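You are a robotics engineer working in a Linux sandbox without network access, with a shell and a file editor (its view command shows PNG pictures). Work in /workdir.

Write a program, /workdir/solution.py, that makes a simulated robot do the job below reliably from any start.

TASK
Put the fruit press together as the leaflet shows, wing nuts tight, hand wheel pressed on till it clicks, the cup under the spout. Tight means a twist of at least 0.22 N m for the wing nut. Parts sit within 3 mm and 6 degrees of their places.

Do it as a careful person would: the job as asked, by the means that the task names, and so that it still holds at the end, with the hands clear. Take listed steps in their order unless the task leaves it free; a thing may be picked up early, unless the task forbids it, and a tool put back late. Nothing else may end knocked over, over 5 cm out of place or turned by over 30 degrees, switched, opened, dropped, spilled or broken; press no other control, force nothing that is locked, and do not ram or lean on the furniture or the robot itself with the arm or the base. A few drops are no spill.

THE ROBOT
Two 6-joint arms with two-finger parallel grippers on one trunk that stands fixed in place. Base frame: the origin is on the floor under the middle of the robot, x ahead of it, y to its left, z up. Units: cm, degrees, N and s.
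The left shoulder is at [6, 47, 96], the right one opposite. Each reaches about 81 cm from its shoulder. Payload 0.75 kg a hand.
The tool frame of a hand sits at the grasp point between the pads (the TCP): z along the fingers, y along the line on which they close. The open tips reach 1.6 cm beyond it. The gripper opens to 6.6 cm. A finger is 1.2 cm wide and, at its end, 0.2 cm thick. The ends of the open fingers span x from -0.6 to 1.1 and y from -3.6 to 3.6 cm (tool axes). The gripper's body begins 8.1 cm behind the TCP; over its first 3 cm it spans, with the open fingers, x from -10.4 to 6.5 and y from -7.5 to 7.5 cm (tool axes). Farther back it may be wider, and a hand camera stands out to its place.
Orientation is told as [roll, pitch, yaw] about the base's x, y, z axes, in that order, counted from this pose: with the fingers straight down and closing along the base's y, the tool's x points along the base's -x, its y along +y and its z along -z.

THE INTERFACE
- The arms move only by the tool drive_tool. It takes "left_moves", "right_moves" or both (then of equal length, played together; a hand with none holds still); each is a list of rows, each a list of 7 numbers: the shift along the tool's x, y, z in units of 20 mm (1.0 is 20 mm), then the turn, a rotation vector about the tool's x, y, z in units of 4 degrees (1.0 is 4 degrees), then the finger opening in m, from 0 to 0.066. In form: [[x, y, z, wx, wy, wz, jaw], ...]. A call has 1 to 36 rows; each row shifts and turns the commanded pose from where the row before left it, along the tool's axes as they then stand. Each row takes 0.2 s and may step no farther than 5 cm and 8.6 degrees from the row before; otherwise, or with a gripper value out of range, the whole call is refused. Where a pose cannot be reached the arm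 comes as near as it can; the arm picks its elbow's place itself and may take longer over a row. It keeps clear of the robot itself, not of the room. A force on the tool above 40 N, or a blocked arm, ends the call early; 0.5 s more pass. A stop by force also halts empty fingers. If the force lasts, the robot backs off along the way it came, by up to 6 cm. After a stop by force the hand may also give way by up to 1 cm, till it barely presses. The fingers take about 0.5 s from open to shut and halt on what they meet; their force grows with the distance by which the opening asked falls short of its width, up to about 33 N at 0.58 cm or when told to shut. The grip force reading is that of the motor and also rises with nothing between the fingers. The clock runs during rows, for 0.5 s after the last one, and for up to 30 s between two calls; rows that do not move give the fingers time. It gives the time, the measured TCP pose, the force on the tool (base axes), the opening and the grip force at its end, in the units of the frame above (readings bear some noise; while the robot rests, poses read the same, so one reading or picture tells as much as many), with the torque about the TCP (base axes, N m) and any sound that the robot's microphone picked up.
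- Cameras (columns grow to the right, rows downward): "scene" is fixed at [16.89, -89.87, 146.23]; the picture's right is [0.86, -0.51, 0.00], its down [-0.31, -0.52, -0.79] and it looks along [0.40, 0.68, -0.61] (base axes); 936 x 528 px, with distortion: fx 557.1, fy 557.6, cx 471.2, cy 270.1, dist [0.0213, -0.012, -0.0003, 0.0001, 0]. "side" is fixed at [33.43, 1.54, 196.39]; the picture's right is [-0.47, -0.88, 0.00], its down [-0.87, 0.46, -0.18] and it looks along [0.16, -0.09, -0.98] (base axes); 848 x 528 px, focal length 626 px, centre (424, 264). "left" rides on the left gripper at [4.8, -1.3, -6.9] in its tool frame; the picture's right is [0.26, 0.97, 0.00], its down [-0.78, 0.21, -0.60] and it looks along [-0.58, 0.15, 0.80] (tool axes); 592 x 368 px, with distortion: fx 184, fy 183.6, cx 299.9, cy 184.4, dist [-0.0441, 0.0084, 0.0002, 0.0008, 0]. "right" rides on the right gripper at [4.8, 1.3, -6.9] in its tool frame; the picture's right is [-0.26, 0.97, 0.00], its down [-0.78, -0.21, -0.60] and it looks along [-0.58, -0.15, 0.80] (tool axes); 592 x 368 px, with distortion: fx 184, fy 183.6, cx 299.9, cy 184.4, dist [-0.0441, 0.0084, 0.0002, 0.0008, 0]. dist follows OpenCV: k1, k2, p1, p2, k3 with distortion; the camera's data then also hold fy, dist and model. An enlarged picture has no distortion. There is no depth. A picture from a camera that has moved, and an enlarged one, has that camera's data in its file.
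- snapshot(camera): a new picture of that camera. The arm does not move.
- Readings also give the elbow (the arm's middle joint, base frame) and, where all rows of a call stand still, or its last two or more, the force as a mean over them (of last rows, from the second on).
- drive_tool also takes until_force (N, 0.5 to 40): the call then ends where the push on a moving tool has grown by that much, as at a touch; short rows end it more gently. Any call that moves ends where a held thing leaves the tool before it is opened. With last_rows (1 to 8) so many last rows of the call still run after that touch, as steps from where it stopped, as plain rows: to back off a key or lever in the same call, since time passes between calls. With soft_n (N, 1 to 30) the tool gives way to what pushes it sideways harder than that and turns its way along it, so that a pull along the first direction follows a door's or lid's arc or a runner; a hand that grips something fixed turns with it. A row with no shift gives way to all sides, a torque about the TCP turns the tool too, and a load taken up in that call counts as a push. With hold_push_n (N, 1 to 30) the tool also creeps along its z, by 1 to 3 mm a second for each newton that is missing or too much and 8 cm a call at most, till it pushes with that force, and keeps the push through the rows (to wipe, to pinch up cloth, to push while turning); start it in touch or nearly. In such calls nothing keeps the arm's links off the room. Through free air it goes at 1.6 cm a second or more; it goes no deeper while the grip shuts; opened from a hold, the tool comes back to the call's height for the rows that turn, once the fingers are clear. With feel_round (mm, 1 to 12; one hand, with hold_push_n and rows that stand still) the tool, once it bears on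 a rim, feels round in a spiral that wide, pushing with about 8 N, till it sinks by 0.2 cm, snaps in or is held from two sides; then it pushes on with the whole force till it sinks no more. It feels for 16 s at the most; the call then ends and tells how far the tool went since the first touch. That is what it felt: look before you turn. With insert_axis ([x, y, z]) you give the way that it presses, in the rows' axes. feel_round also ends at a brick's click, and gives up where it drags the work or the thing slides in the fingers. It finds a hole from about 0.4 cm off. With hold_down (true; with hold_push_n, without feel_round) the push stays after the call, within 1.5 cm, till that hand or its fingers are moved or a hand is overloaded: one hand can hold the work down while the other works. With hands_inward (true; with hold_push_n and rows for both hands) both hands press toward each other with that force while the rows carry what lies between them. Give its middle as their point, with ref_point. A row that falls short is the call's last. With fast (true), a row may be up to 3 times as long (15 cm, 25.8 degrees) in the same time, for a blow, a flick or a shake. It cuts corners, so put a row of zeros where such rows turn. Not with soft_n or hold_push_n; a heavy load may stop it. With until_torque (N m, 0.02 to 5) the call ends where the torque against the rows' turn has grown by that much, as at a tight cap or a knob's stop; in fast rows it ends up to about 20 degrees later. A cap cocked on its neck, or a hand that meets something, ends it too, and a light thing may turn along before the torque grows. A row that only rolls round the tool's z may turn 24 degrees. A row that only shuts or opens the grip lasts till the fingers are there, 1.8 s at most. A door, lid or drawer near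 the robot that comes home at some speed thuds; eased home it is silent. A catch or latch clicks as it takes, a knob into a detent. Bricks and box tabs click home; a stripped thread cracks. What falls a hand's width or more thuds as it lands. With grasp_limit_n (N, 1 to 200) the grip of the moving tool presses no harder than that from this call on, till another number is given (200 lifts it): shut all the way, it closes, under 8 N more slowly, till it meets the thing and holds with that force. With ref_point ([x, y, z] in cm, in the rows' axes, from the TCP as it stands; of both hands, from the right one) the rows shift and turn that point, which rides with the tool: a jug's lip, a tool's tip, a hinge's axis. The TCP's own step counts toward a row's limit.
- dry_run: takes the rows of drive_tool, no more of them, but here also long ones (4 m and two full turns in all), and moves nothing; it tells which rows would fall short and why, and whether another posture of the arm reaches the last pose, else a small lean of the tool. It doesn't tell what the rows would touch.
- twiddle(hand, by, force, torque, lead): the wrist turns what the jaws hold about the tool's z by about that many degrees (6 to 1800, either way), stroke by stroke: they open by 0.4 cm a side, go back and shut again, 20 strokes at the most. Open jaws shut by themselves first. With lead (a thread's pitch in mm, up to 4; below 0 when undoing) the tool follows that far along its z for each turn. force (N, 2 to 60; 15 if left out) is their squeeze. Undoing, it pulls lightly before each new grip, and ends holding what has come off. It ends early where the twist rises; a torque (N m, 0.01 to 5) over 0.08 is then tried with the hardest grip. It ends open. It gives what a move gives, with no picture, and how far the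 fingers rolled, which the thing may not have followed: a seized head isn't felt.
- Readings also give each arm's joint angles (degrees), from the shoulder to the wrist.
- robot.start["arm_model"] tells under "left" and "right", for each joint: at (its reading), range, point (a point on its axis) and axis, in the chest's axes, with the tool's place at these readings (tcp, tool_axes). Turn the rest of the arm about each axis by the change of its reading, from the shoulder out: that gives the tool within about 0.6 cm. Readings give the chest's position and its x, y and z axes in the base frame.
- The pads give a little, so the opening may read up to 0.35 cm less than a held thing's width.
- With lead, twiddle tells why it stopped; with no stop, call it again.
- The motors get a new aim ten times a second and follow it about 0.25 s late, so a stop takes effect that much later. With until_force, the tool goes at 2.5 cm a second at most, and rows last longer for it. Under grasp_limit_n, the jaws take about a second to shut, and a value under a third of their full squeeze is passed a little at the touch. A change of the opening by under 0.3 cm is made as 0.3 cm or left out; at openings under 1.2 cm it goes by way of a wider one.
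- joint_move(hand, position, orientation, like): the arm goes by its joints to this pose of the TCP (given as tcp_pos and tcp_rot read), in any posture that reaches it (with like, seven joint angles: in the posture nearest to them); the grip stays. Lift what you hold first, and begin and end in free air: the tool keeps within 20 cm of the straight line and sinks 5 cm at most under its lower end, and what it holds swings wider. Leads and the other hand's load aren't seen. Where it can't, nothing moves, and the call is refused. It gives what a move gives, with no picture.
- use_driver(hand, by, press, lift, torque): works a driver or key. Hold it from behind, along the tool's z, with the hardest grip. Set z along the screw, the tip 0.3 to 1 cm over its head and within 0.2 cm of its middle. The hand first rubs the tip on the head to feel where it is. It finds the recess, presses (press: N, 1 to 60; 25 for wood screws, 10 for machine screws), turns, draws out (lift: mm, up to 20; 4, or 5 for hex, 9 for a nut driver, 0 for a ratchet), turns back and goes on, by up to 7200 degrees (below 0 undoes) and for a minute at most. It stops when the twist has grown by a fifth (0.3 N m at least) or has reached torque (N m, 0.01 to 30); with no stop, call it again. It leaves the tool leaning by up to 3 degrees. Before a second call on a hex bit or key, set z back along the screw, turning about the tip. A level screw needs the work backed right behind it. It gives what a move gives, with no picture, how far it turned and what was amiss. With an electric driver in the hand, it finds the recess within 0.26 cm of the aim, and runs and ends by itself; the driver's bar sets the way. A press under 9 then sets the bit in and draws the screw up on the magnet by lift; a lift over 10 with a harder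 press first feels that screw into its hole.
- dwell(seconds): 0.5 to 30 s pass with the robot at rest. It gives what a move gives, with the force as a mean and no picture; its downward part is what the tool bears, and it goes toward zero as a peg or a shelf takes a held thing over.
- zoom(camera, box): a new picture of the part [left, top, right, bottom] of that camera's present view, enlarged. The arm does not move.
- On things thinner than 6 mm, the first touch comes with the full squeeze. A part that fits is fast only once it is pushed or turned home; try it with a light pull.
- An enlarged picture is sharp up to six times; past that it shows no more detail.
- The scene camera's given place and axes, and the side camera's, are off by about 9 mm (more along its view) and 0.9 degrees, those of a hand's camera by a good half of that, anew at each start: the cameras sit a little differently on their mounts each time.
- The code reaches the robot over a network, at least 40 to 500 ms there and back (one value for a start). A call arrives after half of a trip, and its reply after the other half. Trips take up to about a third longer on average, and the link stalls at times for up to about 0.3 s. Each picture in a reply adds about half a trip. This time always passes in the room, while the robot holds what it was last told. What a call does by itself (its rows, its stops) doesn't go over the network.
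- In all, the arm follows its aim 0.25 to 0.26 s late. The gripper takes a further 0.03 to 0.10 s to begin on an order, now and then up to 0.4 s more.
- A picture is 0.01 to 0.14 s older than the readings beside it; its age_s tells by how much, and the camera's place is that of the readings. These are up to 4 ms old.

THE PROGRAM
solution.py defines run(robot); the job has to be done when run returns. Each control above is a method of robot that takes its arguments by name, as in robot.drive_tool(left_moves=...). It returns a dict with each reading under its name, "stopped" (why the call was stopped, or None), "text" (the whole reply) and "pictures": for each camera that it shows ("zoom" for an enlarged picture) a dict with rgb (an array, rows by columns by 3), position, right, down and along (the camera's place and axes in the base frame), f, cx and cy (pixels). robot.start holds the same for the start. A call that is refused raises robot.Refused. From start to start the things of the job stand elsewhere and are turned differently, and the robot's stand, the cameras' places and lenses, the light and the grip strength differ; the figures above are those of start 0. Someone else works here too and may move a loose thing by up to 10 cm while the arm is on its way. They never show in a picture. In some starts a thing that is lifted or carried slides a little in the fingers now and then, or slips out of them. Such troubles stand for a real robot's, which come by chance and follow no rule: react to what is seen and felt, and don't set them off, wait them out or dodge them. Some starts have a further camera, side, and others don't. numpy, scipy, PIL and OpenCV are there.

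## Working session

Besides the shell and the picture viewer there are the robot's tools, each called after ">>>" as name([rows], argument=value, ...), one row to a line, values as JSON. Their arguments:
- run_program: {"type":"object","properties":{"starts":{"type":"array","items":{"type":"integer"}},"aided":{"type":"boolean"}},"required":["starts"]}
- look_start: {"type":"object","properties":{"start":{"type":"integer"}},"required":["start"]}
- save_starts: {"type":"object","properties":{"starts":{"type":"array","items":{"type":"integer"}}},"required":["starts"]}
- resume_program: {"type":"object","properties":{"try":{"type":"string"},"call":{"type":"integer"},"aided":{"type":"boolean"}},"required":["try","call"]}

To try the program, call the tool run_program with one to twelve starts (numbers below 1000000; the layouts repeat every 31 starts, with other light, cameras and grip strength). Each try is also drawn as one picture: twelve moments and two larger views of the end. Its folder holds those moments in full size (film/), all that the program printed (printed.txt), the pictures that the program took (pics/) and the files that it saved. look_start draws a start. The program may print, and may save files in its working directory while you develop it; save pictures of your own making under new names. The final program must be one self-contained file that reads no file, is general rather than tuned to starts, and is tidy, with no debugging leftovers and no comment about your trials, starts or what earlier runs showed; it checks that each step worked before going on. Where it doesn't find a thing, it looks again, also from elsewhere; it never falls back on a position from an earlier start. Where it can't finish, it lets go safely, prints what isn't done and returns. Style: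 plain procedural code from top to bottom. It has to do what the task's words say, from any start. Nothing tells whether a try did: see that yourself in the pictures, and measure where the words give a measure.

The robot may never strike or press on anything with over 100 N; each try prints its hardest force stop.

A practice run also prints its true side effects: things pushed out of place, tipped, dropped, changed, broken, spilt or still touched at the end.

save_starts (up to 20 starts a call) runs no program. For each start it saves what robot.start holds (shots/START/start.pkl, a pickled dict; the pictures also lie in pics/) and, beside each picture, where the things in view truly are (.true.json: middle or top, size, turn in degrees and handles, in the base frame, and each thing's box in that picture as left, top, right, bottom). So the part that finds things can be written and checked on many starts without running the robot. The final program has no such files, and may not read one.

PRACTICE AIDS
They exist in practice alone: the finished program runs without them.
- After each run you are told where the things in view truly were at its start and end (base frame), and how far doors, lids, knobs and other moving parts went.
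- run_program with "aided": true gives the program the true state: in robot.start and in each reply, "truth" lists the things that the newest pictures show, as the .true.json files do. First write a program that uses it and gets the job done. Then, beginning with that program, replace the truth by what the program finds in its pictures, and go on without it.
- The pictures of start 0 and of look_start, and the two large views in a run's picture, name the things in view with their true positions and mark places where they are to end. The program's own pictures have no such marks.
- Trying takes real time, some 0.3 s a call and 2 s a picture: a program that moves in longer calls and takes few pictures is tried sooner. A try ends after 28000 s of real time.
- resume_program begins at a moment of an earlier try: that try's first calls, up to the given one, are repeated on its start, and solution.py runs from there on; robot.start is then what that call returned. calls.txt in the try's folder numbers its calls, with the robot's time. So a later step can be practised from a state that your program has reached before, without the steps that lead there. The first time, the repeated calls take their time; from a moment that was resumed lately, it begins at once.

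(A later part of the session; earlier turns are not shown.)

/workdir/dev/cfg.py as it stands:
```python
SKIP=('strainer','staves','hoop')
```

```bash
cd /workdir/dev; cat src/i_motion.py src/j_look.py
```

```text
# ---------------------------------------------------------------- moving the arms
# The joints are soft: a command has to lead its joint by the sag and, the way it moves, by the friction.

def call(control, **arguments):
    try:
        reply = getattr(world.robot, control)(**arguments)
    except world.robot.Refused:
        raise Setback('the robot refused a move')
    for arm in world.arms:
        q = read_joints(arm, reply)
        loosen(arm, np.abs(q - arm.q))
        arm.q, arm.opening = q, reply[arm.name + '_finger_gap']
    return reply


def bracing(arm, q, force, lever=np.zeros(3)):
    """How far the commands have to lead the joints for the tool to give that force at that lever from the TCP."""
    return np.degrees(np.degrees(force @ about(jacobian(arm, q), lever)[:3]) / 100 / STIFFNESS)


def sag_and_friction(arm, q):
    T = forward(arm, q)
    r = norm((T[:3, 3] - 14 * T[:3, 2] - arm.shoulder)[:2])
    load = bracing(arm, q, Z * arm.held.kind.weight) if arm.held else 0
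    return np.array([0, -0.024 * r, -0.7, 0, -0.15, 0]) + load, np.array([0.25, 0.0145 * r, 0.45, 0.3, 0.35, 0.3])


def follow_up(arm, aim, reply):
    """Note the new command. After a stop the robot has set its own, which is known only roughly."""
    if np.abs(aim - arm.q).max() > 90:
        aim = backward(arm, forward(arm, aim), arm.q)
    arm.aim, arm.astray = (arm.q, True) if reply['stopped'] else (aim, arm.astray)
    thing = arm.held
    if thing and arm.opening < 0.08:
        lose(thing)
        raise Setback(f'the {thing.kind.name} slipped out of the fingers')
    if thing and abs(arm.opening - arm.width) > 0.45:
        arm.width = arm.opening
        raise Setback(f'the {thing.kind.name} has turned in the fingers')


def swing_to(arm, aim):
    """Go by the joints; this also makes the command known exactly."""
    T = forward(arm, aim)
    angles = Rotation.from_matrix(T[:3, :3] @ FINGERS_DOWN).as_euler('xyz', degrees=True)
    reply = call('joint_move', hand=arm.name, position=T[:3, 3].tolist(), orientation=angles.tolist(),
                 like=np.insert(aim * arm.mirror, 2, 0).tolist())
    arm.astray = False
    follow_up(arm, aim, reply)


def drive(arm, aims, may_stop=False, **options):
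    """Send the command through these postures, a row for each, or more rows where the way is long."""
    path = [arm.aim]
    for aim in np.clip(aims, *END_STOPS):
        step = gap(forward(arm, path[-1]), forward(arm, aim))
        path.extend(np.linspace(path[-1], aim, 2 + int(max(norm(step[:3]) / 4.6, norm(step[3:]) / 8)))[1:])
    for some in np.array_split(path[1:], 1 + (len(path) - 2) // 36):
        poses = forward(arm, np.vstack([arm.aim, some]))
        rows = [[*step[:3, 3] / 2, *rotvec(step[:3, :3]) / 4, arm.jaw / 100] for step in inverse(poses[:-1]) @ poses[1:]]
        reply = call('drive_tool', **{arm.name + '_moves': np.array(rows).tolist()}, **options)
        follow_up(arm, some[-1], reply)
        if reply['stopped'] and not may_stop:
            raise Bump('the arm met something on its way')
    return reply


def aims_for(arm, postures):
    """The commands that bring the joints through these true postures."""
    last = true_joints(arm)
    unseen, aims = last - arm.q - arm.bias, []
    lead = arm.aim - arm.q - arm.bias - sag_and_friction(arm, arm.q)[0]
    for q in postures:
        sag, friction = sag_and_friction(arm, q)
        lead = np.clip(lead + 4 * (q - last), -friction, friction)
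        aims.append(q - unseen + sag + lead)
        last = q
    return np.array(aims)


def run_up(arm, goal, way):
    """Draw back along way and come to the goal afresh, so that every joint's friction acts the same each time."""
    q = joints_for(arm, goal, true_joints(arm))
    back = joints_for(arm, shifted(goal, way), q) - q
    back = np.where(back < 0, -1, 1) * np.maximum(np.abs(back), 0.2)
    sag, friction = sag_and_friction(arm, q)
    aim, lead = q - true_joints(arm) + arm.q + sag + arm.bias, -np.sign(back) * friction
    drive(arm, [aim + back * share - lead for share in (0.7, 1, 1)] + [aim + back * share + lead for share in np.linspace(1, 0, 6)])


def correction(arm, miss, point):
    """The turn of the joints that makes up for a miss of that point of the hand."""
    J = about(jacobian(arm, arm.q), point - tool_pose(arm)[:3, 3]) * np.array([[5], [5], [5], [1], [1], [1]])
    return np.linalg.solve(J.T @ J + 0.05 * np.eye(6), J.T @ (miss * [5, 5, 5, 1, 1, 1]))


def learn(arm, miss, point):
    bias = arm.bias + correction(arm, miss, point)
    arm.bias = bias * 3.5 / max(np.abs(bias).max(), 3.5)


def rest(arm):
    return drive(arm, [arm.q + sag_and_friction(arm, arm.q)[0] + arm.bias] * 2)


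def postures_to(arm, goals, pace):
    """Postures along straight lines through the tool poses, at most pace apart."""
    q, T, postures = true_joints(arm), tool_pose(arm), []
    for goal in goals:
        step = gap(T, goal)
        n = 1 + int(max(norm(step[:3]) / pace, norm(step[3:]) / 4))
        for k in range(n):
            q = joints_for(arm, nudged(T, step * (k + 1) / n), q)
            postures.append(q)
        T = goal
    return postures


def glide(arm, *goals, pace=0.5):
    drive(arm, aims_for(arm, postures_to(arm, goals, pace)))


def set_jaws(arm, opening, **options):
    arm.jaw = opening
    drive(arm, [arm.q + sag_and_friction(arm, arm.q)[0] + arm.bias] * 3, **options)


def shut(arm, force=200):
    """Close the jaws while the arm keeps its command, and any push that goes with it."""
    arm.jaw = 0
    return drive(arm, [arm.aim] * 5, True, grasp_limit_n=force)


def easing(n):
    """Shares of a way for n rows that begin and end slowly."""
    shares = np.cumsum(np.minimum(np.minimum(np.arange(n), np.arange(n)[::-1]) * 0.4 + 0.3, 1))
    return shares / shares[-1]


def sweep(arm, stops):
    """Go through the postures by the joints, easing into and out of each."""
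    postures = [true_joints(arm)]
    for stop in stops:
        path = joint_path(postures[-1], stop, 60)
        steps = np.array([gap(A, B) for A, B in zip(forward(arm, path[:-1]), forward(arm, path[1:]))])
        length = np.r_[0, np.cumsum(np.max([norm(steps[:, :3]) / 4.2, norm(steps[:, 3:]) / 7.2, np.abs(np.diff(path, axis=0)).max(1) / 12], 0))]
        postures.extend(np.array([np.interp(easing(int(length[-1]) + 3) * length[-1], length, angles) for angles in path.T]).T)
    arm.bias = np.zeros(6)
    drive(arm, aims_for(arm, postures[1:]))


def travel(arm, goal):
    """Take the arm out into the open, and on to the open air next to the goal."""
    for _ in range(3):
        others = hindrances(arm)
        start = open_air(arm, true_joints(arm), others)
        stops = route(arm, start, open_air(arm, goal, others), others)
        if np.abs(start - true_joints(arm)).max() > 0.01:
            glide(arm, tool_at(arm, start), pace=0.8)
        if arm.astray:
            with suppress(Setback):
                swing_to(arm, np.clip(arm.q + sag_and_friction(arm, arm.q)[0], LOWEST, HIGHEST))
        if stops:
            sweep(arm, stops)
        if not stops or np.abs(true_joints(arm) - stops[-1]).max() < 20:
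            return
    raise Setback('the arm took another posture')


def other_arm(arm):
    return world.arms[arm is world.arms[0]]


def parked(arm):
    return np.abs(arm.q - PARK).max() < 5


def park(arm):
    if not parked(arm):
        travel(arm, PARK + world.x[arm.error])


# ---------------------------------------------------------------- looking

OUTLOOKS = np.array([[10.0, -19, 102, 0, 107, -48], [17, -1, 87, 0, 107, -58], [56, 10, 58, 0, 91, 21], [50, -12, 89, 0, 79, 11]])
LOOSE_PARTS = [YOKE, WHEEL, HOOP, STRAINER, CUP, NUT, NUT, SLEEVE, SLEEVE]


def take_view(camera, points=None):
    """A new picture, enlarged round the points if there are any."""
    if points is None:
        picture = world.robot.snapshot(camera=camera.name)['pictures'][camera.name]
    else:
        size = camera.lens.size
        uv = np.clip(project(camera.lens, apply(inverse(place(camera)), points)), 0, size)
        extent = size * np.clip(np.max(np.ptp(uv, axis=0) / size), 1 / 6, 1)
        corner = np.clip((uv.min(0) + uv.max(0) - extent) / 2, 0, size - extent)
        picture = world.robot.zoom(camera=camera.name, box=np.r_[corner, corner + extent].round().tolist())['pictures']['zoom']
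    world.P[camera.slot, camera.slot] += np.diag(np.repeat([0.004, 0.015] if camera.hand else [0.01, 0.003], 3) ** 2)
    return make_view(camera, picture)


def fit(thing, view, least=0.45):
    """Measure the thing and believe the result if its edges agree; None if the view does not show it."""
    found = measure(thing, view)
    if found and found.count > 30:
        if found.quality > least and found.surprise < 7:
            believe(found)
            return True
        return False


def ball(centre, radius):
    return centre + radius * np.vstack([np.eye(3), -np.eye(3)])


def outline(kind, T, margin=1.15):
    return apply(T, kind.middle + (kind.skin[::7] - kind.middle) * margin)


def shows(camera, thing, stance=None):
    """How many of the thing's marks the camera sees, counted up to a hundred."""
    return len(visible_marks(thing, camera, camera.lens, stance or present_stance(), 100)[0])


def agreement(thing, T, views, sigma=STANDING):
    """How well the thing's edges agree with the views if it lies at about T."""
    before = thing.T, world.x.copy(), world.P.copy()
    reseat(thing, T, sigma)
    fits = [found for found in (measure(thing, view) for view in views) if found and found.count > 30]
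    thing.T, world.x, world.P = before
    return np.average([found.quality for found in fits], weights=[found.scale for found in fits]) if fits else 0


def turn_nut(nut, views):
    """A lying nut rolls onto one wing or the other and a standing one spins: see which of its poses fits best."""
    T, sigma = place(nut), [0.25, 0.25, 0.02, 0.1, 0.1, 6]
    if abs(wrap(lean(T), 180)) < 20:
        poses, sigma = [T @ at(yaw=a) for a in range(0, 180, 20)], [0.1, 0.1, 0.15, 1, 1, 8]
    else:
        ground = at(*T[:2, 3], TABLE, heading(T[:3, 2]) + 90) @ at(y=-0.9)
        poses = [max(ground @ rest @ np.array(NUT.alike), key=lambda other: np.sum(other * T)) for rest in NUT.rests[:4]]
    best = max(poses, key=lambda other: agreement(nut, other, views, sigma))
    if norm(gap(T, best)[3:]) > 10:
        reseat(nut, best, sigma)


def look(thing, landmarks, points, cameras, play):
    """Measure the thing and the landmarks round the points, allowing it that play if it does not fit at once.
    Tells whether it is there, or None if no camera sees its place."""
    views = [take_view(camera, points) for camera in cameras if shows(camera, thing) > 35]
    for view in views:
        for landmark in landmarks:
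            fit(landmark, view)
    if thing.kind is NUT and not thing.hand:
        turn_nut(thing, views)
    verdicts = [fit(thing, view) for view in views]
    if verdicts.count(False) > verdicts.count(True):
        doubt(thing, play)
        verdicts = [fit(thing, view, 0.52) for view in views]
    return verdicts.count(True) >= verdicts.count(False) if any(verdict is not None for verdict in verdicts) else None


def fixed_cameras():
    return [camera for camera in world.cameras if not camera.hand]


def sees(camera, points, stance=None, but=None):
    """The share of the points that lie in the camera's open view."""
    stance = stance or present_stance()
    C = place(camera, stance)
    return np.mean(in_picture(camera.lens, apply(inverse(C), points)) & ~hidden_by(screens(camera, stance, but), C[:3, 3], points))


def watch(arm, points, but=None, across=np.zeros(3)):
    """Take the hand to where its camera has the points in open view, if possible looking across that direction."""
    centre, size = points.mean(0), norm(points - points.mean(0)).max()
    azimuth, dip, roll, far = [g.ravel() for g in np.meshgrid(range(0, 360, 20), (10, 25, 40, 55, 70, 85), range(0, 360, 45), (15, 23, 34))]
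    sight = turns(2, azimuth) @ turns(1, 90 + dip)
    R = sight @ turns(2, roll) @ turns(1, 18)
    Q = joints_for(arm, pose(R, centre - sight[:, :, 2] * (far + size)[:, None] - R @ arm.camera.T[:3, 3]))
    costs = strain(arm, Q) + norm(Q - arm.q) / 150 + far / 12 + 4 * (sight[:, :, 2] @ across) ** 2 + (not across.any()) * (85 - dip) / 40
    mate = other_arm(arm)
    others, mates, best = hindrances(arm), scenery(arm_shapes(mate, true_joints(mate), mate.opening)), (np.inf, None)
    for k in np.argsort(costs)[:300]:
        if costs[k] < best[0] and all(clearance(moving_shapes(arm, Q[k]), near, room + 1) > room for near, room in ((mates, 6.5), (others, 3.5))):
            seen = sees(arm.camera, points, {**present_stance(), arm.name: (Q[k] - world.x[arm.error], arm.opening)}, but)
            if seen > 0.4 and costs[k] + 8 * (1 - seen) < best[0]:
                best = costs[k] + 8 * (1 - seen), Q[k]
    if best[1] is not None:
        travel(arm, best[1])
        rest(arm)
    return best[1] is not None


def free_arms(point):
    return sorted([arm for arm in world.arms if not arm.held], key=lambda arm: norm(point - arm.shoulder))


def find(thing, views, area=WORK_AREA, ways=(0,)):
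    """Search the views for the thing and look closer at what may be it. If it is there, it joins the world's things."""
    kind, wary = thing.kind, len(ways) > 1
    for T, score in search(kind, views, area, ways):
        if score < 0.35:
            break
        frame, spots = ball(apply(T, kind.middle), kind.radius + 2.5), apply(T, kind.spots)
        if not any(sees(camera, spots) > 0.7 for camera in world.cameras if camera.hand or not wary):
            any(watch(arm, spots) for arm in free_arms(T[:3, 3]))
        close = [take_view(camera, frame) for camera in world.cameras if sees(camera, spots) > 0.7] or views
        guesses = [search(kind, close, T[:2, 3] + [[-3, -3], [3, 3]], [way])[0] for way in ways]
        T, score = max(guesses, key=lambda guess: wary and guess[1] + 3 * agreement(thing, guess[0], close))
        before = world.x, world.P.copy()
        reseat(thing, T, STANDING)
        world.things.append(thing)
        verdicts = [fit(thing, view, 0.5 if wary else 0.42) for view in close]
        if score > 0.55 and verdicts.count(True) >= max(verdicts.count(False), 1):
            return True
        world.things.pop()
        world.x, world.P = before
    return False


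def overview(move):
    """Pictures of the whole table from the fixed cameras and from several postures of each free arm."""
    views = [take_view(camera) for camera in fixed_cameras()]
    for arm in free_arms(np.zeros(3)):
        for q in OUTLOOKS * arm.mirror:
            move(arm, q)
            views.append(take_view(arm.camera))
            fit(arm.fingers, views[-1])
        move(arm, PARK)
    return views


def locate(thing):
    """Find a lost thing: near where it was, then from other sides, then anywhere."""
    centre, ways = thing.T[:3, 3], range(len(thing.kind.rests))
    ground = at(*centre[:2], TABLE + 1)
    area, frame = centre[:2] + [[-14, -14], [14, 14]], apply(ground, ring(13 + thing.kind.radius / 2, 0))
    patch, views = apply(ground, ring(4, 0) + ring(10, 0)), []
    for arm in [None] + free_arms(centre) if centre.any() else []:
        if arm is None or watch(arm, patch):
            views += [take_view(camera, frame) for camera in world.cameras if sees(camera, patch) > 0.2]
            if find(thing, views, area, ways):
                return True
    for arm in free_arms(centre):
        park(arm)
    return find(thing, overview(travel), WORK_AREA, ways)


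def add_thing(kind, T, sigma):
    world.things.append(new_thing(kind, T, sigma))
    return world.things[-1]


def find_base(views):
    guesses = sorted([search(BASE, [view])[0] + (view,) for view in views], key=lambda guess: -guess[1])
    world.base = add_thing(BASE, guesses[0][0], [6, 6, 0.02, 0.1, 0.1, 8])
    if sum(bool(fit(world.base, view, 0.4)) for _, _, view in guesses) < 2:
        raise Setback('the press was not found')


def survey():
    """Look over the table from all sides and find the press and its parts."""
    for arm in world.arms:
        swing_to(arm, (arm.q + PARK) / 2)
        swing_to(arm, PARK)
    views = overview(swing_to)
    find_base(views)
    press = place(world.base)[:2, 3]
    T, score = search(LEAFLET, views, press + [[12, -25], [32, 25]])[0]
    add_thing(LEAFLET, T if score > 0.6 else at(press[0] + 18, press[1], TABLE), STANDING)
    for kind in [FULL_RACK] * 2 + LOOSE_PARTS:
        thing = new_thing(kind, np.eye(4), STANDING)
        if find(thing, views):
            for view in views if kind is not NUT else []:
                fit(thing, view, 0.5)
            if kind is FULL_RACK:
                thing.kind = RACK
                for slot in RACK_SLOTS:
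                    add_thing(STAVE, place(thing) @ slot, [0.3, 0.3, 0.03, 1, 1, 2])
        else:
            reseat(thing, np.eye(4), STANDING)
            world.lost.append(thing)
```

```bash
cd /workdir/dev; cat src/k_handle.py src/l_fasten.py src/m_job.py
```

```text
# ---------------------------------------------------------------- taking and setting parts

SLIDING = np.array([0.15, 0.02, 0.15, 0.4, 3, 0.4])
SHIFTING = np.array([0.5, 0.5, 0.1, 1, 1, 6])
SETTLING = np.array([0.1, 0.1, 0.1, 2, 2, 4])
SURE_ENOUGH, TO_TABLE = 0.06, 0.7


def near(arm, T, way, posture):
    travel(arm, joints_for(arm, shifted(T, way), posture))
    rest(arm)


def settle(arm, goal, point, way, tolerance):
    """Come along way until the point (in the tool's frame) lies where the tool pose goal puts it; tells what is missing."""
    for attempt in range(5):
        run_up(arm, goal, way)
        miss = gap(tool_pose(arm) @ at(*point), goal @ at(*point))
        if attempt and -miss[:3] @ unit(way) > 0.7:
            break
        learn(arm, 0.85 * miss, apply(goal, point))
        if norm(miss[:3]) < tolerance:
            break
    return norm(miss[:3])


def grasp_pose(move):
    return place(move.thing) @ move.thing.kind.alike[move.take.index] @ move.grip.T


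def look_at_fingers(arm, thing, play):
    """Measure a thing at or between the fingers, with the fixed cameras if the hand's own does not show it."""
    points = np.vstack([outline(thing.kind, place(thing)), ball(tool_pose(arm)[:3, 3], 2.5)])
    seen = look(thing, [arm.fingers], points, [arm.camera], play)
    second = seen or look(thing, [arm.fingers], points, fixed_cameras(), play)
    return seen if second is None else second


def hold(arm, thing, grip):
    """The jaws have shut: the thing now lies between the pads, squared to them."""
    T = inverse(tool_pose(arm)) @ place(thing)
    slip = inverse(grip) @ inverse(T)
    reseat(thing, pose(rot(rotvec(slip[:3, :3]) * [1, 0, 1]), slip[:3, 3] * Y) @ T, np.zeros(6), arm)
    doubt(thing, [0.15, 0.06, 0.15, 1.5, 3, 1.5])
    arm.held, arm.width, thing.seated = thing, arm.opening, False


def let_go(move, T, sigma=SETTLING):
    """Leave the held part, which will then have that pose, and draw the hand back."""
    arm, thing = move.arm, move.thing
    rest(arm)
    for daring in (0, 0.5):
        out = way_out(arm, true_joints(arm), move.grip, hindrances(arm), scenery(shapes_of([thing])), daring=daring)
        if out.cost < np.inf:
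            break
    reseat(thing, T, sigma)
    arm.held = None
    set_jaws(arm, out.opening)
    run_back(arm, out.way)


def run_back(arm, way):
    glide(arm, shifted(tool_pose(arm), way))
    rest(arm)


def grasp(move):
    arm, thing, way = move.arm, move.thing, move.take.way
    planned = place(thing)
    set_jaws(arm, move.take.opening)
    near(arm, grasp_pose(move), way, move.take.q)
    for share in (0.6, 0):
        if look_at_fingers(arm, thing, SHIFTING) is False:
            lose(thing)
            raise Setback(f'the {thing.kind.name} is not where it was')
        if norm(gap(planned, place(thing)) * [1, 1, 1, 0.2, 0.2, 0.1]) > 2.5:
            raise Setback(f'the {thing.kind.name} has shifted')
        glide(arm, *[shifted(grasp_pose(move), way * part) for part in ((1, 0.75) if share else (0.2,))])
        if settle(arm, shifted(grasp_pose(move), way * share), np.zeros(3), way * 0.15, 0.3 if share else 0.2) > 0.7:
            run_back(arm, way * (1 - share))
            doubt(thing, SHIFTING)
            raise Setback(f'the fingers did not get round the {thing.kind.name}')
    if thing.kind is NUT:
        glide(arm, shifted(grasp_pose(move), -Z * TO_TABLE))
        shut(arm)
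    else:
        set_jaws(arm, 0, grasp_limit_n=200)
    if abs(arm.opening - move.grip.width + 0.15) > 0.4:
        set_jaws(arm, move.take.opening)
        run_back(arm, way)
        lose(thing)
        raise Setback(f'the fingers missed the {thing.kind.name}')
    hold(arm, thing, thing.kind.alike[move.take.index] @ move.grip.T)
    arm.errand = move


def draw_out(move, path):
    """Lift the held part by these shifts; if it sticks, leave it where it is."""
    arm, start, before = move.arm, tool_pose(move.arm), place(move.thing)
    stopped = drive(arm, aims_for(arm, postures_to(arm, [shifted(start, shift) for shift in path], 0.5)), True)['stopped']
    if stopped or tool_pose(arm)[2, 3] - start[2, 3] < min(path[-1][2] - 1.6, 1.0):
        with suppress(Setback):
            glide(arm, start)
        let_go(move, before, 2.5 * SETTLING)
        raise Setback(f'the {move.thing.kind.name} sticks')


def goal_of(move, shift=0.0, home=False):
    """Where the part is to be let go, or to come to rest, as things are now known."""
    where = move.put.spot
    T = (where.homes if home else where.places)[move.put.index] @ inverse(move.thing.kind.alike[move.take.index])
    return shifted(place(where.anchor) @ inverse(where.origin) @ T, shift)


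def entry_of(move):
    """How far over its goal the part meets the rim."""
    return move.put.spot.rim - (goal_of(move) - goal_of(move, home=True))[2, 3]


def tool_for(move, shift=0.0):
    return goal_of(move, shift) @ inverse(own_pose(move.thing))


def foot_of(move):
    """The middle of the held part's underside, in the tool's frame."""
    return apply(own_pose(move.thing) @ move.thing.kind.alike[move.take.index], np.zeros(3))


def miss_of(move):
    """The shift from the held part's foot to its goal."""
    return apply(tool_for(move), foot_of(move)) - apply(tool_pose(move.arm), foot_of(move))


def mouth_of(move):
    return apply(tool_for(move, Z * entry_of(move)), foot_of(move))


def widest_doubt(move):
    """The standard deviation of the held part's foot against its spot, as a vector the way it is greatest."""
    J = (sway(move.thing, mouth_of(move)) - sway(move.put.spot.anchor, mouth_of(move)))[:3] * [[1], [1], [0.6]]
    values, vectors = np.linalg.eigh(J @ world.P @ J.T)
    return vectors[:, -1] * np.sqrt(values[-1])


def look_at_seat(move, cameras):
    thing, anchor = move.thing, move.put.spot.anchor
    marks = [anchor] if anchor.kind is RACK else [world.base] + [t for t in world.things if t.kind is YOKE and t.seated]
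    return look(thing, marks, np.vstack([outline(thing.kind, place(thing)), ball(mouth_of(move), 4)]), cameras, 3 * SLIDING)


def take_aim(move, wary):
    """Measure the part against its seat. The other hand's camera helps, from the sides where doubt is left."""
    helper = other_arm(move.arm)
    rest(move.arm)
    doubt(move.thing, SLIDING / 2)
    look_at_seat(move, [camera for camera in world.cameras if camera is not helper.camera or not parked(helper)])
    for limit in (0 if wary else SURE_ENOUGH, SURE_ENOUGH):
        if norm(widest_doubt(move)) > limit and watch(helper, ball(mouth_of(move) + Z, 1.5), move.thing, unit(widest_doubt(move))):
            look_at_seat(move, [helper.camera])


def peck(move, scatter):
    """Dab the part at the rim, righting the aim each time, until it dips in."""
    arm, entry = move.arm, entry_of(move)
    depth = 0.6 if entry else 0.3
    for k in range(5 if scatter else 3):
        aside = scatter * np.array([np.cos(2.5 * k), np.sin(2.5 * k), 0]) * (k > 0)
        run_up(arm, tool_for(move, Z * (entry - depth) + aside), Z * (depth + 0.6))
        miss = miss_of(move)
        if -miss[2] < entry - 0.25 or entry < 0.5 and norm(miss[:2] + aside[:2]) < 0.08:
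            return True
        learn(arm, np.r_[0.8 * (miss + aside)[:2], np.zeros(4)], apply(tool_pose(arm), foot_of(move)))
    return False


def lower(move):
    """Take the part down until it stands or sticks; tells whether it may be let go there."""
    entry = entry_of(move)
    for depth in np.unique([1.2, entry + 0.4, entry + 1.0, entry + 1.6]):
        glide(move.arm, tool_for(move, Z * (entry - depth)))
        sunk = entry + miss_of(move)[2]
        if sunk < min(entry - 0.7, 0.55):
            return False
        if depth > entry and min(entry - 0.3, move.put.spot.deep_enough) < sunk < depth - 0.15:
            return True
    return sunk > min(entry - 0.4, entry / 2)


def thread_in(move):
    """Bring the part from just over its rim down into its seat."""
    arm, where, entry = move.arm, move.put.spot, entry_of(move)
    way = 0.8 * unit(where.path[0])
    for attempt in range(5):
        with suppress(Bump):
            settle(arm, tool_for(move, Z * (entry + 0.6)), foot_of(move), way, 0.3)
            take_aim(move, attempt % 2)
            settle(arm, tool_for(move, Z * (entry + 0.4)), foot_of(move), way, 0.15)
            if peck(move, 0.05 * attempt * bool(entry)) and (not entry or lower(move)) and (not where.finish or where.finish(move)):
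                return
        draw_out(move, [Z * (entry + 0.8 + miss_of(move)[2])])
    raise Setback(f'the {move.thing.kind.name} did not go in')


def present_grip(move):
    """The grip as it has turned out."""
    T = inverse(own_pose(move.thing) @ move.thing.kind.alike[move.take.index])
    return Record(T=T, width=move.arm.opening + 0.12, opening=move.grip.opening + move.arm.opening + 0.12 - move.grip.width, cost=0.0)


def deliver(move, exact):
    """Carry the held part to its spot and leave it there."""
    arm, thing, where = move.arm, move.thing, move.put.spot
    for attempt in range(3):
        stance = stance_at(thing, where, arm, present_grip(move))
        move.put = move.put if stance is NO_WAY else stance
        near(arm, tool_for(move), where.path[-1] + Z, move.put.q)
        doubt(thing, SLIDING)
        look_at_seat(move, [arm.camera])
        q = joints_for(arm, tool_for(move), move.put.q)
        if excess(arm, q) < 1 and room_left(arm, q, arm.opening, hindrances(arm), where.daring) > -0.1 + 0.2 * (attempt == 0):
            break
    else:
        raise Setback(f'the {thing.kind.name} sits badly in the fingers')
    glide(arm, *[tool_for(move, shift) for shift in [where.path[-1] + Z, *where.path[::-1]] if norm(shift) > entry_of(move) + 0.9])
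    if exact or where.rim:
        thread_in(move)
    else:
        settle(arm, tool_for(move, Z * 0.6), foot_of(move), Z * 0.8, 0.25)
        lower(move)
    let_go(move, goal_of(move, home=True))


def carry(move, exact):
    """Make the move. A part that is already on its way into the spot is only pushed on."""
    park(other_arm(move.arm))
    grasp(move)
    miss, turn = miss_of(move), gap(tool_pose(move.arm), tool_for(move))[3:]
    if norm(miss[:2]) < 0.5 and norm(turn) < 20 and -miss[2] < entry_of(move) - 0.5 and not move.put.spot.finish and lower(move):
        return let_go(move, goal_of(move, home=True))
    draw_out(move, move.take.spot.path)
    look_at_fingers(move.arm, move.thing, 3 * SLIDING)
    deliver(move, exact)


def put_aside(arm):
    """Put what the hand holds back where it stood, or on a free place of the table."""
    errand = arm.errand
    if norm(miss_of(errand)[:2]) < 1 and -miss_of(errand)[2] < entry_of(errand) + 0.5:
        draw_out(errand, [Z * (entry_of(errand) + 1.5 + miss_of(errand)[2])])
    move = Record(thing=arm.held, arm=arm, grip=present_grip(errand), cost=0.0, take=errand.take)
    source = errand.take.spot
    back = [source] if source.anchor.kind is RACK and source is not errand.put.spot else []
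    arm.errand = move
    for stop in chain(back, islice(free_places(move.thing, [[move]]), 80)):
        move.put = stance_at(move.thing, stop, arm, move.grip)
        if move.put is not NO_WAY:
            return deliver(move, False)
    move.put = errand.put
    raise Setback(f'there is no place to put down the {move.thing.kind.name}')


def inspect(thing, play, closely=False):
    """Look at a thing that has been let go, from elsewhere too if it does not show. It is lost if it is not there."""
    points, marks = outline(thing.kind, place(thing), 1.6), [world.base]
    seen = None if closely else look(thing, marks, points, world.cameras, play)
    for arm in free_arms(points[0]):
        if not seen and watch(arm, points[::5], thing, unit(world.random.normal(size=3)) * closely):
            seen = look(thing, marks, points, world.cameras if closely else [arm.camera], play)
    if seen is False:
        lose(thing)
        raise Setback(f'the {thing.kind.name} is not where it was put')


# ---------------------------------------------------------------- wing nuts and hand wheel
# A nut is turned by the level hand, which swings about the post and takes a new grip for each stroke.

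PILOT, PITCH, NUT_TRAVEL, WING_HEIGHT = 0.13, 0.125, 0.92, 1.7
ENOUGH_TWIST, SLIPPING_TWIST, FIRST_TURN = 0.42, 0.2, 66


def post_top(side):
    return place(world.base) @ at(0, side * POST_Y, POST_TOP)


def level_tool(side, azimuth, height):
    """The tool that reaches past the post from that side, its pads that high over the post's top."""
    R = turns(2, azimuth + 180) @ turns(1, 90)
    return post_top(side) @ pose(R, Z * height - R @ [PAD_X_OFFSET, 0, -0.4])


def azimuth_of(arm):
    return heading(place(world.base)[:3, :3].T @ -tool_pose(arm)[:3, 2]) % 360


def swing_range(arm, side):
    """The least and the greatest azimuth from which the level hand can work at the post."""
    others = scenery(shapes_of([t for t in world.things if t.kind is not NUT and not t.hand]) + room())
    middle, ends = heading(apply(inverse(post_top(side)), arm.shoulder)) % 360, []
    for sign in (-1, 1):
        reach, q = 0, NEUTRAL
        while reach < 66:
            q = joints_for(arm, level_tool(side, middle + sign * (reach + 2), 0.85), q)
            if strain(arm, q) == np.inf or room_left(arm, q, 5.2, others) < TIGHT:
                break
            reach += 2
        ends.append(middle + sign * reach)
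    return ends


def nut_arm(side):
    return max(world.arms, key=lambda arm: np.ptp(swing_range(arm, side)) + side * arm.shoulder[1] / 4)


def nut_seat(side=1):
    return seat(at(0, side * POST_Y, POST_TOP - PILOT), ROUND, PILOT, grips=NUT.square_grips, finish=lambda move: start_thread(move, side),
                swings=[about_post(side, share * FIRST_TURN) for share in (1 / 3, 2 / 3, 1)])


def about_post(side, turn):
    """The motion that screws a nut that far down the post."""
    return post_top(side) @ at(yaw=-turn) @ inverse(post_top(side))


def start_thread(move, side):
    """Turn the held nut on the post's tip, pressing lightly; a pull tells whether the thread has taken."""
    arm = move.arm
    arc = [shifted(about_post(side, turn) @ tool_pose(arm), -0.4 * Z) for turn in np.linspace(0, FIRST_TURN, 24)]
    glide(arm, *arc)
    down = tool_pose(arm)
    glide(arm, shifted(down, Z * 0.9))
    if tool_pose(arm)[2, 3] - down[2, 3] < 0.35:
        move.put.spot.homes = about_post(side, FIRST_TURN) @ np.array(move.put.spot.homes)
        return True
    glide(arm, *[shifted(T, Z * 1.3) for T in arc[::-1]])
    return False


def swing(arm, side, azimuth, height, jaw, **options):
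    """Swing the level hand about the post, or about the nut where it has hold of it; tells the twist that the arm then reads."""
    start, postures = azimuth_of(arm), [true_joints(arm)]
    drawn = gap(level_tool(side, start, height), tool_pose(arm))[:3] * [1, 1, 0] * (0.2 < arm.opening < 4)
    for share in easing(int(abs(azimuth - start) / 7.2) + 3):
        postures.append(joints_for(arm, shifted(level_tool(side, start + (azimuth - start) * share, height), drawn), postures[-1]))
    arm.jaw = jaw
    reply = drive(arm, aims_for(arm, postures[1:]), jaw == 0, **options)
    return np.nan if reply['stopped'] else reply[arm.name + '_ft_torque'][2]


def tighten(arm, nut, side):
    """Run the nut down stroke by stroke until the twist has grown well over that of the idle swing."""
    low, high = swing_range(arm, side)
    steps, slips, misses = np.linspace(high, low, 2 + int((high - low) / 22))[1:], 0, 0
    depth = post_top(side)[2, 3] - place(nut)[2, 3]
    park(other_arm(arm))
    set_jaws(arm, 5.2, may_stop=True, grasp_limit_n=200)
    tool = level_tool(side, (low + high) / 2, WING_HEIGHT - depth)
    near(arm, tool, -4.5 * tool[:3, 2], NEUTRAL)
    glide(arm, shifted(tool, -4.5 * tool[:3, 2]), tool)
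    swing(arm, side, high, WING_HEIGHT - depth, 5.2)
    idle = [[swing(arm, side, azimuth, WING_HEIGHT - depth, 5.2)] for azimuth in steps]
    for _ in range(48):
        level = WING_HEIGHT - depth
        swing(arm, side, high, level, 5.2)
        learn(arm, 0.5 * gap(tool_pose(arm), level_tool(side, high, level)), apply(post_top(side), Z * level))
        if shut(arm, 22)['stopped']:
            shut(arm, 22)
        by_tips, misses = arm.opening > 3.1, misses + (arm.opening < 0.1)
        for azimuth, readings in zip(steps, idle):
            reading = swing(arm, side, azimuth, level, 0, grasp_limit_n=200 if by_tips else 22)
            twist = reading - np.median(readings)
            if not twist < (SLIPPING_TWIST if by_tips else ENOUGH_TWIST):
                break
            readings.append(reading)
        slips += by_tips and twist > SLIPPING_TWIST
        tight = twist > ENOUGH_TWIST or slips > 3
        depth = NUT_TRAVEL if tight else min(depth + PITCH * (0.5 if high - low > 112 else 0.25), NUT_TRAVEL)
        reseat(nut, post_top(side) @ at(z=-depth, yaw=azimuth_of(arm) + 90 * (arm.opening > 3.1)), [0.05, 0.05, 0.25, 1, 1, 15])
        set_jaws(arm, 5.2, may_stop=True, grasp_limit_n=200)
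        if tight or misses > 2:
            break
    run_back(arm, -4.5 * tool_pose(arm)[:3, 2])
    inspect(nut, [0, 0, 0.3, 0, 0, 20])
    if not tight or post_top(side)[2, 3] - place(nut)[2, 3] < NUT_TRAVEL - 0.25:
        raise Setback('the wing nut is still loose')


def wheel_seat():
    yoke = next((thing for thing in world.things if thing.kind is YOKE and thing.seated), None)
    return seat(at(z=PIN_FOOT + YOKE_HOME * (not yoke)), WHEEL.alike, PIN_TOP - PIN_FOOT, anchor=yoke, finish=press_home)


def press_home(move):
    """Push the held wheel down, harder and harder until it clicks, righting any tilt and sideways push on the way."""
    arm, hub = move.arm, place(move.thing)[:3, 3]
    reply = rest(arm)
    start, upright = arm.aim, tool_pose(arm)
    for force in np.minimum(np.arange(4, 46, 2.5), 36):
        surplus = (reply[arm.name + '_ft_force'] - Z * force) * [0.5, 0.5, 0.9]
        tilt = gap(tool_pose(arm), upright) * [0, 0, 0, 1, 1, 1]
        aim = arm.aim + bracing(arm, arm.q, surplus, hub - upright[:3, 3]) + correction(arm, tilt, hub)
        reply = drive(arm, np.linspace(arm.aim, aim, 4)[[1, 2, 3, 3]], True)
        clicked = 'snap' in reply['text'] or 'click' in reply['text']
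        if clicked or reply['stopped']:
            break
    drive(arm, np.linspace(arm.aim, start, 7), True)
    return clicked


# ---------------------------------------------------------------- the job

SETBACKS = 6


def check_table():
    """Loose things that the fixed cameras no longer show in their places count as lost."""
    views = [take_view(camera) for camera in fixed_cameras()]
    for thing in list(world.things):
        if not thing.seated and thing.kind not in (BASE, LEAFLET):
            fits = [found.quality for found in (measure(thing, view) for view in views) if found and found.count > 60]
            if fits and max(fits) < 0.35:
                with suppress(Setback):
                    inspect(thing, SHIFTING)


def loose(kind):
    return [thing for thing in world.things if thing.kind is kind and not thing.seated]


def tidy_up(kind):
    """Empty the hands and bring the knowledge of the table up to date."""
    for arm in world.arms:
        if arm.held:
            put_aside(arm)
    check_table()
    for thing in list(world.lost):
        if (thing.T[:3, 3].any() or thing.kind is kind and not loose(kind)):
            if locate(thing):
                world.lost.remove(thing)
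            else:
                reseat(thing, np.eye(4), STANDING)
    if not loose(kind):
        raise Setback(f'no {kind.name} was found')


def middle_of(thing):
    return apply(place(thing), thing.kind.middle)


def arrivals(kind, target):
    return [thing for thing in loose(kind) if norm(middle_of(thing) - apply(target.homes[0], kind.middle)) < 2.5]


def choose_move(kind, seat_for):
    """The next move toward seating a part of that kind, and whether it ends in the seat."""
    target = seat_for()
    things = arrivals(kind, target) or loose(kind)
    move = rescuing_move(kind)
    move = next_move(things, target) if move is NO_WAY else move
    move = clearing_move(things, seat_for) if move is NO_WAY else move
    if move is NO_WAY:
        raise Setback(f'no arm can bring the {kind.name} to its place')
    return move, move.put.spot is target


def sits_well(thing, target):
    """Whether the thing is seen at home in its seat. A first look that speaks against it is checked from close by."""
    kind, expected = thing.kind, place(thing)
    for closely in (False, True):
        inspect(thing, 2.5 * SETTLING, closely)
        home = place(target.anchor) @ inverse(target.origin) @ target.homes[0]
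        off, tilt = middle_of(thing) - apply(home, kind.middle), abs(wrap(lean(place(thing)), 180))
        if norm(off[:2]) < {CUP: 0.2, STAVE: 0.55}.get(kind, 0.35) and abs(off[2]) < 0.3 and tilt < (8 if kind is STAVE else 5):
            return True
        if not closely:
            reseat(thing, expected, 2 * SETTLING)
    return False


def install(kind, *which):
    """Bring a part of that kind to its seat and see that it sits there."""
    setbacks = 0
    for _ in range(16):
        try:
            target = kind.seat(*which)
            for thing in arrivals(kind, target):
                if not thing.hand:
                    thing.seated = sits_well(thing, target)
                    if thing.seated:
                        return thing
                    print(f'trying again: the {kind.name} sits askew')
            tidy_up(kind)
            move, last = choose_move(kind, lambda: kind.seat(*which))
            carry(move, last)
            if not last:
                inspect(move.thing, 2.5 * SETTLING)
        except Setback as setback:
            print(f'trying again: {setback}')
            setbacks += 1
            if setbacks > SETBACKS:
                break
    raise Setback(f'the {kind.name} could not be put in its place')


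def fasten(side):
    nut = None
    for _ in range(SETBACKS):
        nut = nut if nut and nut.seated else install(NUT, side)
        try:
            return tighten(nut_arm(side), nut, side)
        except Setback as setback:
            print(f'trying again: {setback}')
    raise Setback('a wing nut could not be tightened')


def fill_pockets():
    for k in pocket_order():
        install(STAVE, k)


STRAINER.seat, STAVE.seat, HOOP.seat, SLEEVE.seat = strainer_seat, pocket_seat, hoop_seat, sleeve_seat
YOKE.seat, NUT.seat, WHEEL.seat, CUP.seat = yoke_seat, nut_seat, wheel_seat, cup_seat
STEPS = [('the strainer', install, STRAINER), ('the staves', fill_pockets), ('the hoop', install, HOOP),
         ('the left sleeve', install, SLEEVE, 1), ('the right sleeve', install, SLEEVE, -1), ('the yoke', install, YOKE),
         ('the left wing nut', fasten, 1), ('the right wing nut', fasten, -1), ('the hand wheel', install, WHEEL), ('the cup', install, CUP)]


def run(robot):
    set_up(robot)
    done = 0
    try:
        survey()
        for _, step, *details in STEPS:
            step(*details)
            done += 1
    except Setback as setback:
        print(f'giving up: {setback}; not done: ' + ', '.join(step[0] for step in STEPS[done:]))
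    for arm in world.arms:
        with suppress(Setback):
            if arm.held:
                put_aside(arm)
        with suppress(Setback):
            park(arm)
```

```bash
cd /workdir/dev; cat patch.py; cat full.py; cat harness.py; cat q.sh; cat t_why.py | head -60
```

```text
import sys
def sub(f,a,b,n=1):
    p='/workdir/dev/src/'+f if not f.startswith('/') else f
    import glob
    p=glob.glob(p+'*')[0];s=open(p).read()
    assert s.count(a)==n,(f,s.count(a),a)
    open(p,'w').write(s.replace(a,b))
def func(f,name,new):
    import glob,re
    p=glob.glob('/workdir/dev/src/'+f+'*')[0];s=open(p).read()
    m=re.search(r'^def '+name+r'\(.*?(?=^\S|\Z)',s.replace('\n','\n'),re.S|re.M)
    i=s.index('def '+name+'(') if s.startswith('def '+name+'(') else s.index('\ndef '+name+'(')+1
    m=re.search(r'\n\n\n|\n*\Z',s[i:]);j=i+m.start()
    open(p,'w').write(s[:i]+new.strip('\n')+s[j:])
# dev runner: the whole job with logs and checkpoints
import harness
from harness import *
from show import grid
def wrap_(name,before=None,after=None):
    f=G[name]
    def w(*a,**k):
        if before: before(*a,**k)
        r=f(*a,**k)
        if after: after(r,*a,**k)
        return r
    G[name]=w
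def shots(p,r=3,cams=None,th=()):
    ims=[]
    for c in cams or world.cameras:
        if sees(c,ball(p,1.5))>0.1:
            v=take_view(c,ball(p,r));ims.append(draw(v,th) if th else v.rgb)
    if ims: grid(ims,f'shot_{DEV.n}.jpg',cols=2,w=700)
def truth_of(thing):
    c=apply(place(thing),thing.kind.middle)
    L=[t for t in DEV.truth or [] if thing.kind.name in t['name'] and 'centre' in t]
    if not L: return ''
    t=min(L,key=lambda t:norm(np.array(t['centre'])-c));return f"truth{np.array(t['centre'])} est{c}"
def say(*a): log('SAY',*a);print(*a)
G['print']=say
wrap_('choose_move',after=lambda r,*a:(lambda m,last:log(f'MOVE {m.thing.kind.name} {m.arm.name} {gname(m.grip)} cost {m.cost:.1f}',place(m.thing)[:2,3],'direct' if last else f'relay {m.put.spot.places[0][:2,3]}','idx',m.put.index,'open',m.take.opening,m.put.opening))(*r))
wrap_('hold',before=lambda arm,thing,grip:log('  held',arm.opening,gap(inverse(grip),inverse(tool_pose(arm))@place(thing))))
wrap_('peck',after=lambda r,m,*a:log('  peck',r,miss_of(m)))
wrap_('lower',after=lambda r,m:log('  lower',r,miss_of(m),DEV.reply[m.arm.name+'_ft_force']))
wrap_('inspect',after=lambda r,t,*p:log('  inspect',t.kind.name,(inverse(place(world.base))@place(t))[:3,3],f'lean {lean(place(t)):.1f}',err_of(t)))
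def err_of(thing):
    B=place(world.base);N=at(*(np.round(B[:2,3]/5)*5),74);c=apply(N@inverse(B)@place(thing),thing.kind.middle)
    L=[t for t in DEV.truth or [] if thing.kind.name in t['name'] and 'centre' in t]
    if not L: return ''
    t=min(L,key=lambda t:norm(np.array(t['centre'])-c));return f"err{c-t['centre']} tilt {t.get('tilt')}/{abs(wrap(lean(place(thing)),180)):.0f}"
wrap_('look_at_seat',after=lambda r,m,c:log('  seat look',r,*[v.camera.name for v in DEV.rec],'doubt',widest_doubt(m),err_of(m.thing)))
import io
DEV.rec=[]
_tv=G['take_view']
def tv_(camera,points=None):
    v=_tv(camera,points);DEV.rec.append(v);return v
G['take_view']=tv_
def slim(v): return Record(camera=v.camera.name,lens=v.lens,stance=v.stance,png=cv2.imencode('.png',v.rgb,[16,1])[1])
def recorded(name):
    f=G[name]
    def w(*a,**k):
        b=io.BytesIO();P_(b).dump(({k:v for k,v in vars(world).items()},[x for x in a if not(isinstance(x,list) and x and hasattr(x[0],'image'))]));n=DEV.n;DEV.rec=[]
        given=[v for x in a if isinstance(x,list) and x and hasattr(x[0],'image') for v in x]
        r=f(*a,**k)
        if DEV.rec and cfg.get('REC',True) and (name=='look' or DEV.step>1):
            os.makedirs('rec',exist_ok=True)
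            st=[fr.name for fr in traceback.extract_stack() if fr.name not in('w','<lambda>')][-5:]
            with open(f'rec/{n}_{name}.pkl','wb') as o: P_(o).dump(dict(state=b.getvalue(),views=[slim(v) for v in DEV.rec],given=[slim(v) for v in given],truth=DEV.truth,stack=st,result=r,after=(world.x,np.diag(world.P).copy())))
        return r
    G[name]=w
recorded('look');recorded('find')
class Slim(P_):
    pass
wrap_('turn_nut',after=lambda r,t,v:log('  nut pose',place(t)[:3,3],f'lean {lean(place(t)):.0f} roll {np.degrees(np.arcsin(place(t)[2,0])):.0f} yaw {heading(place(t)[:3,0]):.0f}'))
wrap_('start_thread',after=lambda r,*a:log('  thread',r))
wrap_('press_home',after=lambda r,*a:log('  click',r))
wrap_('lose',before=lambda t:log('  LOSE',t.kind.name,place(t)[:3,3]))
wrap_('locate',after=lambda r,t:log('  LOCATE',t.kind.name,r,place(t)[:3,3]))
wrap_('put_aside',before=lambda a:log('  PUT ASIDE'))
wrap_('swing',after=lambda r,arm,side,az,h,jaw,**k:DEV.swings.append(f'{az:.0f}:{r:.2f}' + (f'/{arm.opening:.2f}' if not jaw else 'o')))
DEV.swings=[]
def once(name):
    """finished top-level calls are remembered so that a resumed run skips them"""
    f=G[name]
    def w(*a,**k):
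        if DEV.inside: return f(*a,**k)
        DEV.step+=1
        if DEV.step<=len(DEV.done): return DEV.done[DEV.step-1]
        if DEV.step>DEV.stop: raise Stop
        DEV.inside=True
        try: r=f(*a,**k)
        finally:
            DEV.inside=False
            if DEV.swings: log('  swings',' '.join(DEV.swings));DEV.swings.clear()
        DEV.done.append(r)
        if name=='survey': inventory();log('lost',[t.kind.name for t in world.lost])
        checkpoint(f'{DEV.step} {name}',DEV.done)
        return r
    G[name]=w
class Stop(Exception): pass
DEV.step=0;DEV.done=[];DEV.inside=False;DEV.stop=999
for n in ('survey','pocket_order','install','tighten'): once(n)
cfg={};exec(open('/workdir/dev/cfg.py').read(),globals(),cfg)
def main(robot):
    if robot.start['t']>1:
        DEV.reply=robot.start
        G['set_up']=lambda r:None
        DEV.done=restore(cfg['CK'],robot)
    DEV.stop=cfg.get('STOP',999);DEV.fits=cfg.get('FITS',False)
    G['STEPS']=[(n,G[f.__name__] if f.__name__!='w' else f,*d) for n,f,*d in G['STEPS'] if not any(x in n for x in cfg.get('SKIP',()))]
    with suppress(Stop):
        if 'hook' in cfg: cfg['hook']()
        harness.run(robot)
def run(robot): guarded(main,robot)
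# development harness: logging, overlays, checkpoints
from load import load
load(globals())
import pickle,time,os,sys,glob,traceback,builtins
np.set_printoptions(precision=2,suppress=True,linewidth=200)
G=globals();DEV=Record(n=0,pic=0,t0=time.time(),log=None,views=[],save=True,truth={},reply=None)
def log(*a):
    if DEV.log is None: DEV.log=open('log.txt','a')
    builtins.print(f'[{DEV.n}]',*[np.round(x,2) if isinstance(x,(float,np.floating,np.ndarray)) else x for x in a],file=DEV.log,flush=True)
NAMED={k:v for k,v in G.items() if isinstance(v,Record) and hasattr(v,'planes')}
NAMED['NO_WAY']=NO_WAY
class P_(pickle.Pickler):
    def persistent_id(s,o):
        if isinstance(o,Record):
            for k,v in NAMED.items():
                if o is v: return k
        if isinstance(o,Proxy): return 'robot'
        if isinstance(o,Record) and hasattr(o,'take'): return 'move'
class U_(pickle.Unpickler):
    def persistent_load(s,k): return NAMED.get(k)
    def find_class(s,m,n): return Record if n in('Record','SimpleNamespace') else super().find_class(m,n)
def checkpoint(label,extra=None):
    with open(f'ck_{DEV.n}.pkl','wb') as f: P_(f).dump((vars(world),DEV.n,extra))
    log('== CHECKPOINT',label,f'real {time.time()-DEV.t0:.0f} cpu {time.process_time():.0f} mem {__import__("resource").getrusage(0).ru_maxrss//1000}')
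def restore(path,robot=None):
    w,DEV.n,extra=U_(open(path,'rb')).load();vars(world).update(w);world.robot=robot;[vars(a).setdefault('bias',np.zeros(6)) for a in world.arms];return extra
class Proxy:
    def __init__(s,r): s._r=r;s.start=r.start;s.Refused=r.Refused
    def __getattr__(s,k):
        def f(**a):
            try: r=getattr(s._r,k)(**a)
            except s._r.Refused as e: log('REFUSED',k,str(e)[:200]);raise
            DEV.n+=1;DEV.reply=r
            if 'truth' in r and k in('zoom','snapshot'): DEV.truth=r['truth']
            if k not in('zoom','snapshot'):
                h=a.get('hand') or ('left' if 'left_moves' in a else 'right')
                builtins.print(DEV.n,round(r['t'],1),'<'.join(f.name for f in traceback.extract_stack()[-3:-10:-1] if f.name not in('w','<lambda>','drive','follow','<listcomp>'))[:50],h[0],r[h+'_tcp_pos'],r[h+'_tcp_rot'],'F',r[h+'_ft_force'],r[h+'_ft_torque'],r[h+'_finger_gap'],r['stopped'] or '',file=open('readings.txt','a'))
            head='\n'.join(l for l in r['text'].split('\n') if not l.startswith(('t:','left_','right_','chest','left joints allow','right joints allow','stops so far')))
            if k not in('zoom','snapshot') and (r['stopped'] or head.strip()): log('TEXT',k,r['stopped'],head[:400].replace('\n',' | '))
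            return r
        return f
DEV.verbose=False
_mv=make_view
def make_view(camera,picture):
    flush();v=_mv(camera,picture);v.rgb=picture['rgb'];v.n=DEV.n;v.things=[];DEV.views.append(v);return v
def draw(v,things,scale=1):
    im=v.rgb.copy() if scale==1 else cv2.resize(v.rgb,None,fx=scale,fy=scale,interpolation=cv2.INTER_CUBIC)
    for t in things:
        P,D=visible_marks(t,v.camera,v.lens,v.stance,600)
        uv=project(v.lens,apply(inverse(place(v.camera,v.stance)),P))
        for u in (uv+0.5)*scale-0.5: cv2.circle(im,(int(u[0]*16),int(u[1]*16)),10,(255,0,255),-1,cv2.LINE_AA,4)
    return im
def flush():
    DEV.views.clear()
_measure=measure
def measure(thing,view):
    f=_measure(thing,view)
    if f and DEV.fits: log('  fit',view.camera.name,f'f{view.lens.f[0]:.0f}',thing.kind.name if thing.kind else 'fingers',f.count,f'q{f.quality:.2f} s{f.surprise:.1f}',f.nudge)
    return f
DEV.fits=False
_fit=fit
def fit(thing,view,*a):
    r=_fit(thing,view,*a)
    if DEV.save and hasattr(view,'rgb') and DEV.fits:
        view.things.append(thing);os.makedirs('ov',exist_ok=True)
        cv2.imwrite(f'ov/{view.n}.jpg',draw(view,view.things)[...,::-1],[1,88])
    return r
def gname(g): return f"{round(np.degrees(np.arccos(np.clip(-g.T[2,2],-1,1))))}{'w' if g.width>2.7 else ''}{'^' if g.T[2,0]>0.01 else ''}"
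def inventory():
    for t in world.things: log(' ',t.kind.name,place(t)[:3,3],round(heading(place(t)[:,0])),'seated'*t.seated)
def guarded(f,robot):
    try: f(Proxy(robot))
    except Exception: log(traceback.format_exc());print(traceback.format_exc()[-600:])
    log(f'END real {time.time()-DEV.t0:.0f} cpu {time.process_time():.0f}')
_fb=find_base
def find_base(views):
    with open('views.pkl','wb') as f: P_(f).dump((vars(world),DEV.n,views))
    _fb(views)
_search=search
def search(kind,views,area=WORK_AREA,ways=(0,)):
    t0=time.process_time();R=_search(kind,views,area,ways)
    if kind is not BASE: log(' search',kind.name,len(views),'|'.join(f'{T[0,3]:.1f},{T[1,3]:.1f},{T[2,3]:.1f} {heading(T[:,0]):.0f} s{q:.2f}' for T,q in R[:2]),f'{time.process_time()-t0:.1f}s')
    return R
_fit2=fit
def fit(thing,view,*a):
    r=_fit2(thing,view,*a)
    if r is False and DEV.bad and hasattr(view,'rgb') and thing.kind:
        os.makedirs('bad',exist_ok=True);f=DEV.last;n=f'bad/{view.n}_{view.camera.name}_{thing.kind.name}'
        log('  misfit',view.camera.name,thing.kind.name,f.count,f'q{f.quality:.2f} s{f.surprise:.1f}',f.nudge)
        x,P=world.x,world.P;believe(f);cv2.imwrite(n+'.jpg',draw(view,[thing])[...,::-1],[1,85]);world.x,world.P=x,P
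    return r
DEV.bad=True
_measure2=measure
def measure(thing,view):
    DEV.last=_measure2(thing,view);return DEV.last
#!/bin/bash
sed 's/{no arm can bring the \([a-z]*\)[^}]*}/NO-\1/g; s/\(NO-[a-z]* \)\1*/\1/g; s/{giving up[^}]*}//; s/| 0 calls 0 rows 0 pics//' "$@" | cut -c1-420
import os;os.environ['QUICK']='1'
from mock import *
from builtins import print
def lay(): print([(t.kind.name[:3],*place(t)[:2,3].round(0).astype(int).tolist(),round(heading(place(t)[:,0]))) for t in world.things if not t.seated and t.kind is not STAVE])
def first(kind,near=None):
    T=things(kind);return T[0] if near is None else min(T,key=lambda t:norm(place(t)[:2,3]-near))
def src(t,company=()):
    for a in world.arms: why(t,resting_spot(t.kind,place(t),company),a,f'src{place(t)[:2,3]}')
def tgt(t,*w):
    for a in world.arms: why(t,t.kind.seat(*w),a,'tg')
from builtins import print
```

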